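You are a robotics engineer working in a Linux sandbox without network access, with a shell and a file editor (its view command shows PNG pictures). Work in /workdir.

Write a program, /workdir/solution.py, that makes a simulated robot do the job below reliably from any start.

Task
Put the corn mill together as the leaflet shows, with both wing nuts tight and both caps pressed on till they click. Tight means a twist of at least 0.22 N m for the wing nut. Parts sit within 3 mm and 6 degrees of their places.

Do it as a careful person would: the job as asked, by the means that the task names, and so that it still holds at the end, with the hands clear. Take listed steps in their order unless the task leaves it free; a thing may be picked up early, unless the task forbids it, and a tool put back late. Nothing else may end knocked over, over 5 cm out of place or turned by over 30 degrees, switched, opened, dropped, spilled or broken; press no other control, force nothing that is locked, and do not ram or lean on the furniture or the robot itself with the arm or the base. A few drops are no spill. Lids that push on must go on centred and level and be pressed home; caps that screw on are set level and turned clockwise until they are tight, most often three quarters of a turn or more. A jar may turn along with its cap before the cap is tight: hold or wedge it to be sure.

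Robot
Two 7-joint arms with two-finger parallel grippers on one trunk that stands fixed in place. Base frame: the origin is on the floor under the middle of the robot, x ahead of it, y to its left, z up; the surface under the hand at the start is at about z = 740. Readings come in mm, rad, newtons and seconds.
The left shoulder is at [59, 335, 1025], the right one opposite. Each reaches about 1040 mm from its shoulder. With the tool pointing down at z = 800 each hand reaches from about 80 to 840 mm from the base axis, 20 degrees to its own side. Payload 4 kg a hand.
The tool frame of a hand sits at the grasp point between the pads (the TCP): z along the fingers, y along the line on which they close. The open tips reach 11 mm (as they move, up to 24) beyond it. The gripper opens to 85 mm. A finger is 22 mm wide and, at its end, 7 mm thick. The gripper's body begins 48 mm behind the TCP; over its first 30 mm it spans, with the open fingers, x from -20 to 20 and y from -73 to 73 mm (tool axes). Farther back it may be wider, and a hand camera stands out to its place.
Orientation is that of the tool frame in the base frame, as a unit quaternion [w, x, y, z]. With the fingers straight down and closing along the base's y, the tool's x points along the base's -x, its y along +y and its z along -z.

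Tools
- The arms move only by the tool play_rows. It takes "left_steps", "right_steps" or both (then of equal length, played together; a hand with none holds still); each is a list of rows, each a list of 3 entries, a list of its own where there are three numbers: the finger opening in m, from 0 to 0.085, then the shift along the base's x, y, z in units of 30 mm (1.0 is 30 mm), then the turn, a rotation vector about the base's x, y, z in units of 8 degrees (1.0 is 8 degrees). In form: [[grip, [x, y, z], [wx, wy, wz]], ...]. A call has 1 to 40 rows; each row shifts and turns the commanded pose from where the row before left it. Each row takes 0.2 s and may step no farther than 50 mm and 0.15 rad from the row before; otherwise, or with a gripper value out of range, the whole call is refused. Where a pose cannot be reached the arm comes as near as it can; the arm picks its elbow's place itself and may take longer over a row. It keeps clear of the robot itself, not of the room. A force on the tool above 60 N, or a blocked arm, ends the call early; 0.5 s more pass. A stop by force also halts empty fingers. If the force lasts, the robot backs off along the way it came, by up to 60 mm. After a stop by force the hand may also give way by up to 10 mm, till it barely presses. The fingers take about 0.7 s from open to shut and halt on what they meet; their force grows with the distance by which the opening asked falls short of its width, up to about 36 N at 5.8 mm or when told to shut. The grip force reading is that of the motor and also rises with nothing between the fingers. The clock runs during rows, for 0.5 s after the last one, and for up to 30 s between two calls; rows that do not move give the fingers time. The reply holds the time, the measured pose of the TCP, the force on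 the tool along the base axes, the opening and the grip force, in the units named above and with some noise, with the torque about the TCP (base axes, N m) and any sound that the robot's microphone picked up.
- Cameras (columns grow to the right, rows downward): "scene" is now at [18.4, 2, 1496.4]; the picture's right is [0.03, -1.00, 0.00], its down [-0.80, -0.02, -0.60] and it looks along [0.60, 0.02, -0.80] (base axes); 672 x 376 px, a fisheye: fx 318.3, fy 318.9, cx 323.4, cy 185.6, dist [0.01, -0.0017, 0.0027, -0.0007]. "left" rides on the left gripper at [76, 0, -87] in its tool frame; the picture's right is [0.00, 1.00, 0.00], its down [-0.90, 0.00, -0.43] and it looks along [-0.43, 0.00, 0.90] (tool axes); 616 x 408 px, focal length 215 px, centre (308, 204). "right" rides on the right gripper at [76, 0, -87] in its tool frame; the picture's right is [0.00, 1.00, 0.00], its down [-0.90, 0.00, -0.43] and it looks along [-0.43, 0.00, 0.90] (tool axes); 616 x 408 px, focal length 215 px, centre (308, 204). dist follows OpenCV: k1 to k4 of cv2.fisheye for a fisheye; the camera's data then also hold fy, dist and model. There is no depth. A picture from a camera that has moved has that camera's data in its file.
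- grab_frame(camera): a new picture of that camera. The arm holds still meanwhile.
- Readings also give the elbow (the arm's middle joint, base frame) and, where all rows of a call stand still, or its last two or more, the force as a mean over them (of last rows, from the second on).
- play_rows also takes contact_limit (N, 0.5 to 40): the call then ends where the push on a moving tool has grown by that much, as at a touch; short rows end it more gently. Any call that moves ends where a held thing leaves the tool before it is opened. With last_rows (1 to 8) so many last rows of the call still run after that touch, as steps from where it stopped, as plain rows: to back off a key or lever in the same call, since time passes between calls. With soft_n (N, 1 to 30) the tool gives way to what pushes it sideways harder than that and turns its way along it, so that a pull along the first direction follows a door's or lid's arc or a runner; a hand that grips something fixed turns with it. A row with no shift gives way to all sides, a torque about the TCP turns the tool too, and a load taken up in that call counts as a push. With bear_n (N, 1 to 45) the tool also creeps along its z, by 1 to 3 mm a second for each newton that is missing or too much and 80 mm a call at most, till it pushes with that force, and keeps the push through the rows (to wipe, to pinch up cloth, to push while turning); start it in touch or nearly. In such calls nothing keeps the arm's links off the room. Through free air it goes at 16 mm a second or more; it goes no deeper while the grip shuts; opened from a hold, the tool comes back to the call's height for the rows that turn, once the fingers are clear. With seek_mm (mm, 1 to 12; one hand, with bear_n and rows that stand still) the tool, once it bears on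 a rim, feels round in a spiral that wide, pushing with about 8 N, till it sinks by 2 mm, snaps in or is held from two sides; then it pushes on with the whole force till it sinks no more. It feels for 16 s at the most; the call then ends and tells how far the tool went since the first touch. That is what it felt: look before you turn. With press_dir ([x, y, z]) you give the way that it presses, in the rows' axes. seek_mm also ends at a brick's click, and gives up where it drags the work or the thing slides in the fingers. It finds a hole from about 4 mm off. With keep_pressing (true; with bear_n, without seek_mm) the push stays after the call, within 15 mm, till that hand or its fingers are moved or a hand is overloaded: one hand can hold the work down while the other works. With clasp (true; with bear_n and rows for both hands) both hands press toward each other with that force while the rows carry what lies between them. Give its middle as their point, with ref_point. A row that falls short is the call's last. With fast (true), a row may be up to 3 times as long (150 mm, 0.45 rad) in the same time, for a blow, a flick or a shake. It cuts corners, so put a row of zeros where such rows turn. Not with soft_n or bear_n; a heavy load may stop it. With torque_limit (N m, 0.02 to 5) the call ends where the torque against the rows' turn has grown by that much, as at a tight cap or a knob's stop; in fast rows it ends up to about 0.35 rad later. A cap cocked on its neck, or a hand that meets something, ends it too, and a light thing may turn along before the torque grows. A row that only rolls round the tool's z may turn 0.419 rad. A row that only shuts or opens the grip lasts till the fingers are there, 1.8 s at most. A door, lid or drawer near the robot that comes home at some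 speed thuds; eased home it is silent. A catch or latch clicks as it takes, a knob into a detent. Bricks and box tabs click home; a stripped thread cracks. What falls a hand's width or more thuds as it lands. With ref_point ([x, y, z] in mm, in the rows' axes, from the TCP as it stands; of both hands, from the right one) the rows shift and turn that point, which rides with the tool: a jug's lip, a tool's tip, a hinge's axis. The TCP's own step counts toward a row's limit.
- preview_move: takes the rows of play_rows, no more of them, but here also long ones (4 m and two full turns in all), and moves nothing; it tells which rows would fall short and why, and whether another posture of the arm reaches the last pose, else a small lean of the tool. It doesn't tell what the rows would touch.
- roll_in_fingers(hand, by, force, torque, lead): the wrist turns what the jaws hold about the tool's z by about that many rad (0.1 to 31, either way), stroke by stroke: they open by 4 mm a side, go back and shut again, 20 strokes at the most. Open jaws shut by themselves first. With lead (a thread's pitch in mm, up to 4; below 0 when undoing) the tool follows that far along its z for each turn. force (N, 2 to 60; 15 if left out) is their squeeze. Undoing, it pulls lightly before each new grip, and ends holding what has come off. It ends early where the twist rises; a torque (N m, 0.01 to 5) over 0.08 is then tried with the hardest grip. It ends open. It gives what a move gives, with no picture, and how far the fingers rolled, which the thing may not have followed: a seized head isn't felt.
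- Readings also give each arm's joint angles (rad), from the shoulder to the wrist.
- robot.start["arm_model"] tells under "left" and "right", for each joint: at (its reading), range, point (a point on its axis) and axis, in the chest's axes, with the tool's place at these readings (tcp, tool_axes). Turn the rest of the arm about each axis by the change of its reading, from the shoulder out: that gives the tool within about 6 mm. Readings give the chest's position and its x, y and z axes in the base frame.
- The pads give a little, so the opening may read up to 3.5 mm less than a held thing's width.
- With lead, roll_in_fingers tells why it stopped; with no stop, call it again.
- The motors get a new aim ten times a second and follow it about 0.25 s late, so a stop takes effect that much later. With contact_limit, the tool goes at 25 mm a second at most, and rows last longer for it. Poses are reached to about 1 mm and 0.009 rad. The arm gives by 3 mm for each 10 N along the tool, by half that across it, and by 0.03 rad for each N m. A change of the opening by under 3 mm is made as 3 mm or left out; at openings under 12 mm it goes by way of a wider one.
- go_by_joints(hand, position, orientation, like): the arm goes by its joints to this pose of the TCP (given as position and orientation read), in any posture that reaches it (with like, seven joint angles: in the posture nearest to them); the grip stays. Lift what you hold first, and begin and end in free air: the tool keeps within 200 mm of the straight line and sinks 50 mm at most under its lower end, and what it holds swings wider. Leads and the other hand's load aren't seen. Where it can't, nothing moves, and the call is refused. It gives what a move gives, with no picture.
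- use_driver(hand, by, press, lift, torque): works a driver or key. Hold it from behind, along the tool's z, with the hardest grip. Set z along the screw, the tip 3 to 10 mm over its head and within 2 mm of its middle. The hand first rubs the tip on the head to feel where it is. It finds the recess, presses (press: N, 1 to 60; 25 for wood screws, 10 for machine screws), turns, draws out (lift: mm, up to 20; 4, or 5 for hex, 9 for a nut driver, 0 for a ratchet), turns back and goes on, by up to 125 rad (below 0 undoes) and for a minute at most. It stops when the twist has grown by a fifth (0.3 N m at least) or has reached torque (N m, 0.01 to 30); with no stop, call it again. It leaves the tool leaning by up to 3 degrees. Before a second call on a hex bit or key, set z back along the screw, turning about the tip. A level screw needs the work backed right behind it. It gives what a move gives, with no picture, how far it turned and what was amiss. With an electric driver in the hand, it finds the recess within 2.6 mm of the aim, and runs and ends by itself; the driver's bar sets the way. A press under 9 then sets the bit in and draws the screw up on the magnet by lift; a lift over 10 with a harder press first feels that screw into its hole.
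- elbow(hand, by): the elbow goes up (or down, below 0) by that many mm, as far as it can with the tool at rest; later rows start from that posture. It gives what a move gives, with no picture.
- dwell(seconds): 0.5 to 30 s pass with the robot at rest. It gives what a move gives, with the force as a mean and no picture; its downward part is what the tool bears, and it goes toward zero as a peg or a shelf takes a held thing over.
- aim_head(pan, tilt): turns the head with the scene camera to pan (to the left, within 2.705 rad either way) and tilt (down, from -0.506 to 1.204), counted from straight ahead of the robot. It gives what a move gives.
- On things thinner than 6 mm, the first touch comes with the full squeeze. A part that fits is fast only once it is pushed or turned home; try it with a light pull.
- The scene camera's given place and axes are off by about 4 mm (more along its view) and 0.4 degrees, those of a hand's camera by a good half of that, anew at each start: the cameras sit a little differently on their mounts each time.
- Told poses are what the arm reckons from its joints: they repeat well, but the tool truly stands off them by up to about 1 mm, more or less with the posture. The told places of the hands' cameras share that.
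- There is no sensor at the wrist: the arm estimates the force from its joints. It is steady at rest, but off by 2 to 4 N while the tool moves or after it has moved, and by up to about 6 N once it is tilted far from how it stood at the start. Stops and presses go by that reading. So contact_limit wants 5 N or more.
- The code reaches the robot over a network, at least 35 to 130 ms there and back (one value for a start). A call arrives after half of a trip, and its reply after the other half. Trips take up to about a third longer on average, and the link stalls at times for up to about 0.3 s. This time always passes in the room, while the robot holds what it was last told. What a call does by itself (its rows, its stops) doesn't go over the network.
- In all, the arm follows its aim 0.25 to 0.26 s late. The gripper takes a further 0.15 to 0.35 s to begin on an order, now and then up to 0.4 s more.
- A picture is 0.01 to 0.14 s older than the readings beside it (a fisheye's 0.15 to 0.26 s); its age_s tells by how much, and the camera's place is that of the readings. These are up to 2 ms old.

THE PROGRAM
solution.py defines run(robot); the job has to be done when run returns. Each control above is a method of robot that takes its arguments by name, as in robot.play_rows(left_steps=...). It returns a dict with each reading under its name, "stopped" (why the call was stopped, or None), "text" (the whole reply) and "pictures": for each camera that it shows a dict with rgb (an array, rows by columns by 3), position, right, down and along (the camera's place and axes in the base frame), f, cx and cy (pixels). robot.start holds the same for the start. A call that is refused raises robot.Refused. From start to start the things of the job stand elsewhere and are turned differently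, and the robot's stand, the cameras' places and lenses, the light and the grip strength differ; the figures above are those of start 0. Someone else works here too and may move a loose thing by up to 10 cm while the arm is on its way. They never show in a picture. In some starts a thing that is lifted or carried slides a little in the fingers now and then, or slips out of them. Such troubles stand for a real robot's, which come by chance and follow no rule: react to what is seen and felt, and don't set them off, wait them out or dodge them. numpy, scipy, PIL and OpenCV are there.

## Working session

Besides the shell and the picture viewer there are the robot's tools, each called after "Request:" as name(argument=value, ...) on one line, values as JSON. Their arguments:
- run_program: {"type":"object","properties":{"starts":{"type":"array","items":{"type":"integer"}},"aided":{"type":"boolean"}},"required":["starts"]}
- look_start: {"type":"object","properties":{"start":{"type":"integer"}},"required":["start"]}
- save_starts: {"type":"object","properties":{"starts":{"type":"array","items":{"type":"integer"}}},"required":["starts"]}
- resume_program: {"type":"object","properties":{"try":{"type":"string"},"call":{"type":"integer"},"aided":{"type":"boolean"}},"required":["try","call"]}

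Start 0 reads:
t: 0.0
left_position: [499.5, 214.2, 1045.0]
left_orientation: [0.001, -0.001, 1.0, 0.0]
left_force: [0.0, 0.0, 0.0]
left_torque: [0.0, 0.0, 0.0]
left_finger_gap: 85.2
left_gripper_force: 0.0
left_joint angles: [-0.236, 0.461, -0.778, 1.401, 0.323, 1.407, 2.599]
left_elbow: [235.9, 379.9, 1403.9]
right_position: [421.6, -182.5, 1087.4]
right_orientation: [0.001, -0.001, 1.0, -0.001]
right_force: [0.0, 0.0, 0.0]
right_torque: [0.0, 0.0, 0.0]
right_finger_gap: 85.2
right_gripper_force: 0.0
right_joint angles: [-0.302, 0.304, -0.935, 1.492, 0.248, 1.466, 2.505]
right_elbow: [174.0, -372.9, 1428.0]
chest position: [-0.0, 0.0, 1024.7]
chest axes: [[1.0, 0.0005, 0.0], [-0.0005, 1.0, 0.0], [0.0, 0.0, 1.0]]
head pan, tilt: [0.026, 0.934]
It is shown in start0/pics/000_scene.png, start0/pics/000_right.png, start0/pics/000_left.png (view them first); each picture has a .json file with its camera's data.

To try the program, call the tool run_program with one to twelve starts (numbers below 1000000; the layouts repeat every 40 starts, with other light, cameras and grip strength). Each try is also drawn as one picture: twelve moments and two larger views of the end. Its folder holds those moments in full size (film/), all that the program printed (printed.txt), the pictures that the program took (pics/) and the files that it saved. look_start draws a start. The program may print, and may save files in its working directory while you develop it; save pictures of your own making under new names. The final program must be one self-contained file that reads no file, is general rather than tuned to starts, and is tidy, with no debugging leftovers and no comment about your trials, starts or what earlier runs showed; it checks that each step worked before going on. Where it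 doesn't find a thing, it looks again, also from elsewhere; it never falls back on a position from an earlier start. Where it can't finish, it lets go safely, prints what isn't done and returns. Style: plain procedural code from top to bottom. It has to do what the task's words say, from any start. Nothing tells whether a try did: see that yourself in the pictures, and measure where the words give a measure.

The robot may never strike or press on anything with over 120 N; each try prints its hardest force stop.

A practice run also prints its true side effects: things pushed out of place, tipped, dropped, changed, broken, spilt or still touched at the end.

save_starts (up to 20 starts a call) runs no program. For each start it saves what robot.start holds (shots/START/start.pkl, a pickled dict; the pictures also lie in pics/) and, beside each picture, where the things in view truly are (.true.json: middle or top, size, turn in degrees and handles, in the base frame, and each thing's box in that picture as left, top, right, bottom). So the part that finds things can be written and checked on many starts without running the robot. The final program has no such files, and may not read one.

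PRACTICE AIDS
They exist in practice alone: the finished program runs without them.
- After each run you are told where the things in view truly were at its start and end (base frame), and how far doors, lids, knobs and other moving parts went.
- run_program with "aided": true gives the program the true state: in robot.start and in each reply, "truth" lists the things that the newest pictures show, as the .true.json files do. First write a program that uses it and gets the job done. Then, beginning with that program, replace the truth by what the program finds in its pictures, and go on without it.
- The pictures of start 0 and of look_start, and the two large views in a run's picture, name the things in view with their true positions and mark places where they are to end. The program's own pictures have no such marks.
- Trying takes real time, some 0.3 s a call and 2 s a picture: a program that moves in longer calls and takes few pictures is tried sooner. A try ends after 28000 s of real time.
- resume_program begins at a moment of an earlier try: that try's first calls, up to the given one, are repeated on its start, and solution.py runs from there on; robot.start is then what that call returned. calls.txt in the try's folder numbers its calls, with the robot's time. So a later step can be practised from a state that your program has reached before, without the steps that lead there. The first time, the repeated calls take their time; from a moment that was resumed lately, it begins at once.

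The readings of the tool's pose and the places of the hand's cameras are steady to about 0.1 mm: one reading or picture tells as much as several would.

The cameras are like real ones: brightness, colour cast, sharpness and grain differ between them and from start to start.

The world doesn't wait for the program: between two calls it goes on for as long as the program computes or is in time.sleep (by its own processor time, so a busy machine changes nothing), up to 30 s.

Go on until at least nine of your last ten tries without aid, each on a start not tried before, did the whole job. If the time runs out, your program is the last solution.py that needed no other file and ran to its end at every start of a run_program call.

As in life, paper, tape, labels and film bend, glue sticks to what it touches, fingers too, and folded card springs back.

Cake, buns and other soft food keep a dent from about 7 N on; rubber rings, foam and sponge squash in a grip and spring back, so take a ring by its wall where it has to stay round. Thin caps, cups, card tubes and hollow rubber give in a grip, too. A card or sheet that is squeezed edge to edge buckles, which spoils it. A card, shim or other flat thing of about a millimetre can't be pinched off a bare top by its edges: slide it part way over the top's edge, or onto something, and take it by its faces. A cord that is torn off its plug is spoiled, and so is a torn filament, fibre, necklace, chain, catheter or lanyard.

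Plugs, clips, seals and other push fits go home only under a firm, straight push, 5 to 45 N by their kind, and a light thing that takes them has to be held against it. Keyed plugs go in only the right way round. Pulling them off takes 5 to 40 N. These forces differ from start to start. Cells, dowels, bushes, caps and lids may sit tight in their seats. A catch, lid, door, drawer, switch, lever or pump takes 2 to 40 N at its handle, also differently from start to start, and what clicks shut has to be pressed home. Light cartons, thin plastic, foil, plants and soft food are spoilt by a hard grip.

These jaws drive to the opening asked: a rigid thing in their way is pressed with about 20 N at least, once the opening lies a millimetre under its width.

```bash
cd /workdir; ls -laR . | head -60; for f in start0/pics/*.json; do echo $f; cat $f; echo; done; nproc; free -g; python3 -c "import cv2, numpy, scipy; print(cv2.__version__, numpy.__version__, scipy.__version__)"
```

```text
.:
total 16
drwxr-xr-x  4 agent agent 4096 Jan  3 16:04 .
drwxr-xr-x 22 root  root  4096 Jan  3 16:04 ..
drwxr-xr-x  2 agent agent 4096 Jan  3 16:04 pics
drwxr-xr-x  3 agent agent 4096 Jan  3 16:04 start0

./pics:
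total 8
drwxr-xr-x 2 agent agent 4096 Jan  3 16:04 .
drwxr-xr-x 4 agent agent 4096 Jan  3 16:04 ..

./start0:
total 12
drwxr-xr-x 3 agent agent 4096 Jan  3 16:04 .
drwxr-xr-x 4 agent agent 4096 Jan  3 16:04 ..
drwxr-xr-x 2 agent agent 4096 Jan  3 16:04 pics

./start0/pics:
total 1068
drwxr-xr-x 2 agent agent   4096 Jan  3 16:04 .
drwxr-xr-x 3 agent agent   4096 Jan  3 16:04 ..
-rw-r--r-- 1 agent agent    191 Jan  1  1970 000_left.json
-rw-r--r-- 1 agent agent 340786 Jan  1  1970 000_left.png
-rw-r--r-- 1 agent agent    196 Jan  1  1970 000_right.json
-rw-r--r-- 1 agent agent 382725 Jan  1  1970 000_right.png
-rw-r--r-- 1 agent agent    268 Jan  1  1970 000_scene.json
-rw-r--r-- 1 agent agent 341484 Jan  1  1970 000_scene.png
start0/pics/000_left.json
{"position": [424.4, 213.3, 1130.4], "right": [0.0007, 1.0, -0.0015], "down": [0.9014, 0.0, 0.4328], "along": [0.4329, -0.0017, -0.9014], "f": 215.3, "cx": 308.0, "cy": 204.0, "age_s": 0.101}
start0/pics/000_right.json
{"position": [347.0, -183.1, 1174.3], "right": [0.0011, 1.0, -0.0021], "down": [0.9008, -0.0001, 0.4342], "along": [0.4342, -0.0024, -0.9008], "f": 215.3, "cx": 308.0, "cy": 204.0, "age_s": 0.094}
start0/pics/000_scene.json
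{"position": [18.4, 2.0, 1496.4], "right": [0.0268, -0.9996, 0.0], "down": [-0.8031, -0.0215, -0.5955], "along": [0.5953, 0.0159, -0.8034], "f": 318.3, "cx": 323.4, "cy": 185.6, "fy": 318.9, "dist": [0.01, -0.0017, 0.0027, -0.0007], "model": "fisheye", "age_s": 0.203}
2
               total        used        free      shared  buff/cache   available
Mem:               3           0           3           0           0           3
Swap:              0           0           0
4.12.0 2.3.5 1.16.1
```

View /workdir/start0/pics/000_scene.png

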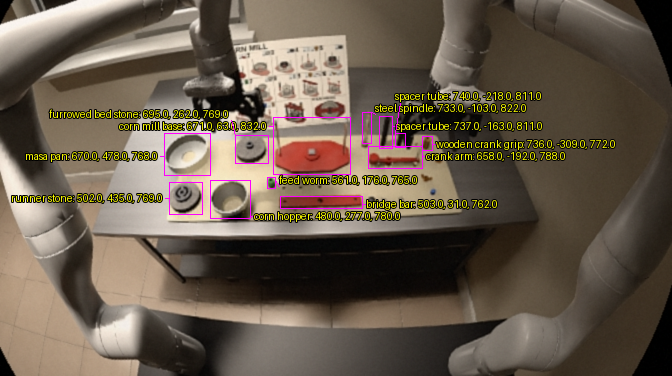

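View /workdir/start0/pics/000_right.png

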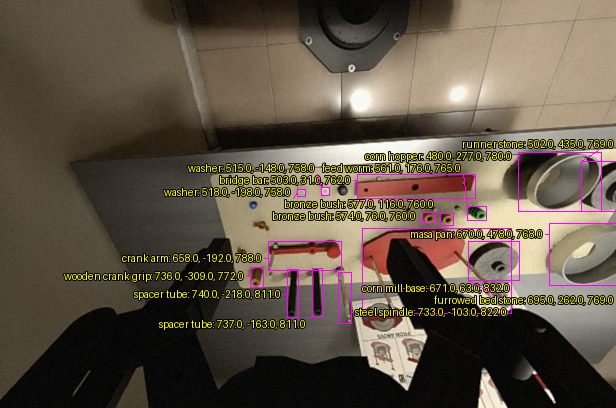

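View /workdir/start0/pics/000_left.png

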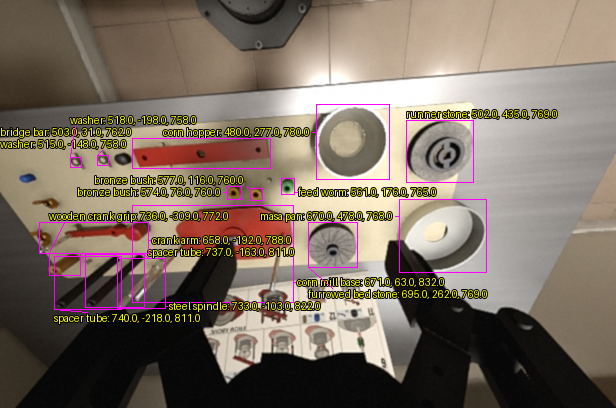

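Request:
save_starts(starts=[0,1,2,3,4,5,6,7,8,9,10,11,12,13,14,15,16,17,18,19])

```text
shots/0: start.pkl, pics/000_scene.true.json, pics/000_right.true.json, pics/000_left.true.json
shots/1: start.pkl, pics/000_scene.true.json, pics/000_right.true.json, pics/000_left.true.json
shots/2: start.pkl, pics/000_scene.true.json, pics/000_right.true.json, pics/000_left.true.json
shots/3: start.pkl, pics/000_scene.true.json, pics/000_right.true.json, pics/000_left.true.json
shots/4: start.pkl, pics/000_scene.true.json, pics/000_right.true.json, pics/000_left.true.json
shots/5: start.pkl, pics/000_scene.true.json, pics/000_right.true.json, pics/000_left.true.json
shots/6: start.pkl, pics/000_scene.true.json, pics/000_right.true.json, pics/000_left.true.json
shots/7: start.pkl, pics/000_scene.true.json, pics/000_right.true.json, pics/000_left.true.json
shots/8: start.pkl, pics/000_scene.true.json, pics/000_right.true.json, pics/000_left.true.json
shots/9: start.pkl, pics/000_scene.true.json, pics/000_right.true.json, pics/000_left.true.json
shots/10: start.pkl, pics/000_scene.true.json, pics/000_right.true.json, pics/000_left.true.json
shots/11: start.pkl, pics/000_scene.true.json, pics/000_right.true.json, pics/000_left.true.json
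shots/12: start.pkl, pics/000_scene.true.json, pics/000_right.true.json, pics/000_left.true.json
shots/13: start.pkl, pics/000_scene.true.json, pics/000_right.true.json, pics/000_left.true.json
shots/14: start.pkl, pics/000_scene.true.json, pics/000_right.true.json, pics/000_left.true.json
shots/15: start.pkl, pics/000_scene.true.json, pics/000_right.true.json, pics/000_left.true.json
shots/16: start.pkl, pics/000_scene.true.json, pics/000_right.true.json, pics/000_left.true.json
shots/17: start.pkl, pics/000_scene.true.json, pics/000_right.true.json, pics/000_left.true.json
shots/18: start.pkl, pics/000_scene.true.json, pics/000_right.true.json, pics/000_left.true.json
shots/19: start.pkl, pics/000_scene.true.json, pics/000_right.true.json, pics/000_left.true.json
```

Request:
look_start(start=1)

```text
t: 0.0
left_position: [518.1, 163.7, 998.1]
left_orientation: [0.0, 0.0, 1.0, 0.001]
left_force: [0.0, 0.0, 0.0]
left_torque: [0.0, 0.0, 0.0]
left_finger_gap: 85.2
left_gripper_force: 0.1
left_joint angles: [-0.075, 0.562, -0.712, 1.395, 0.368, 1.321, 2.489]
left_elbow: [280.0, 353.0, 1382.8]
right_position: [450.6, -303.6, 1089.8]
right_orientation: [0.0, 0.001, 1.0, 0.0]
right_force: [0.0, 0.0, 0.0]
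right_torque: [0.0, 0.0, 0.0]
right_finger_gap: 85.2
right_gripper_force: 0.0
right_joint angles: [-0.794, 0.485, -1.367, 1.477, 0.473, 1.559, 2.59]
right_elbow: [186.1, -473.0, 1400.0]
chest position: [0.0, 0.0, 1024.7]
chest axes: [[1.0, -0.0005, 0.0], [0.0005, 1.0, 0.0], [0.0, 0.0, 1.0]]
head pan, tilt: [-0.208, 0.737]
pictures: runs/002_start1/pics/000_scene.png, runs/002_start1/pics/000_right.png, runs/002_start1/pics/000_left.png
```

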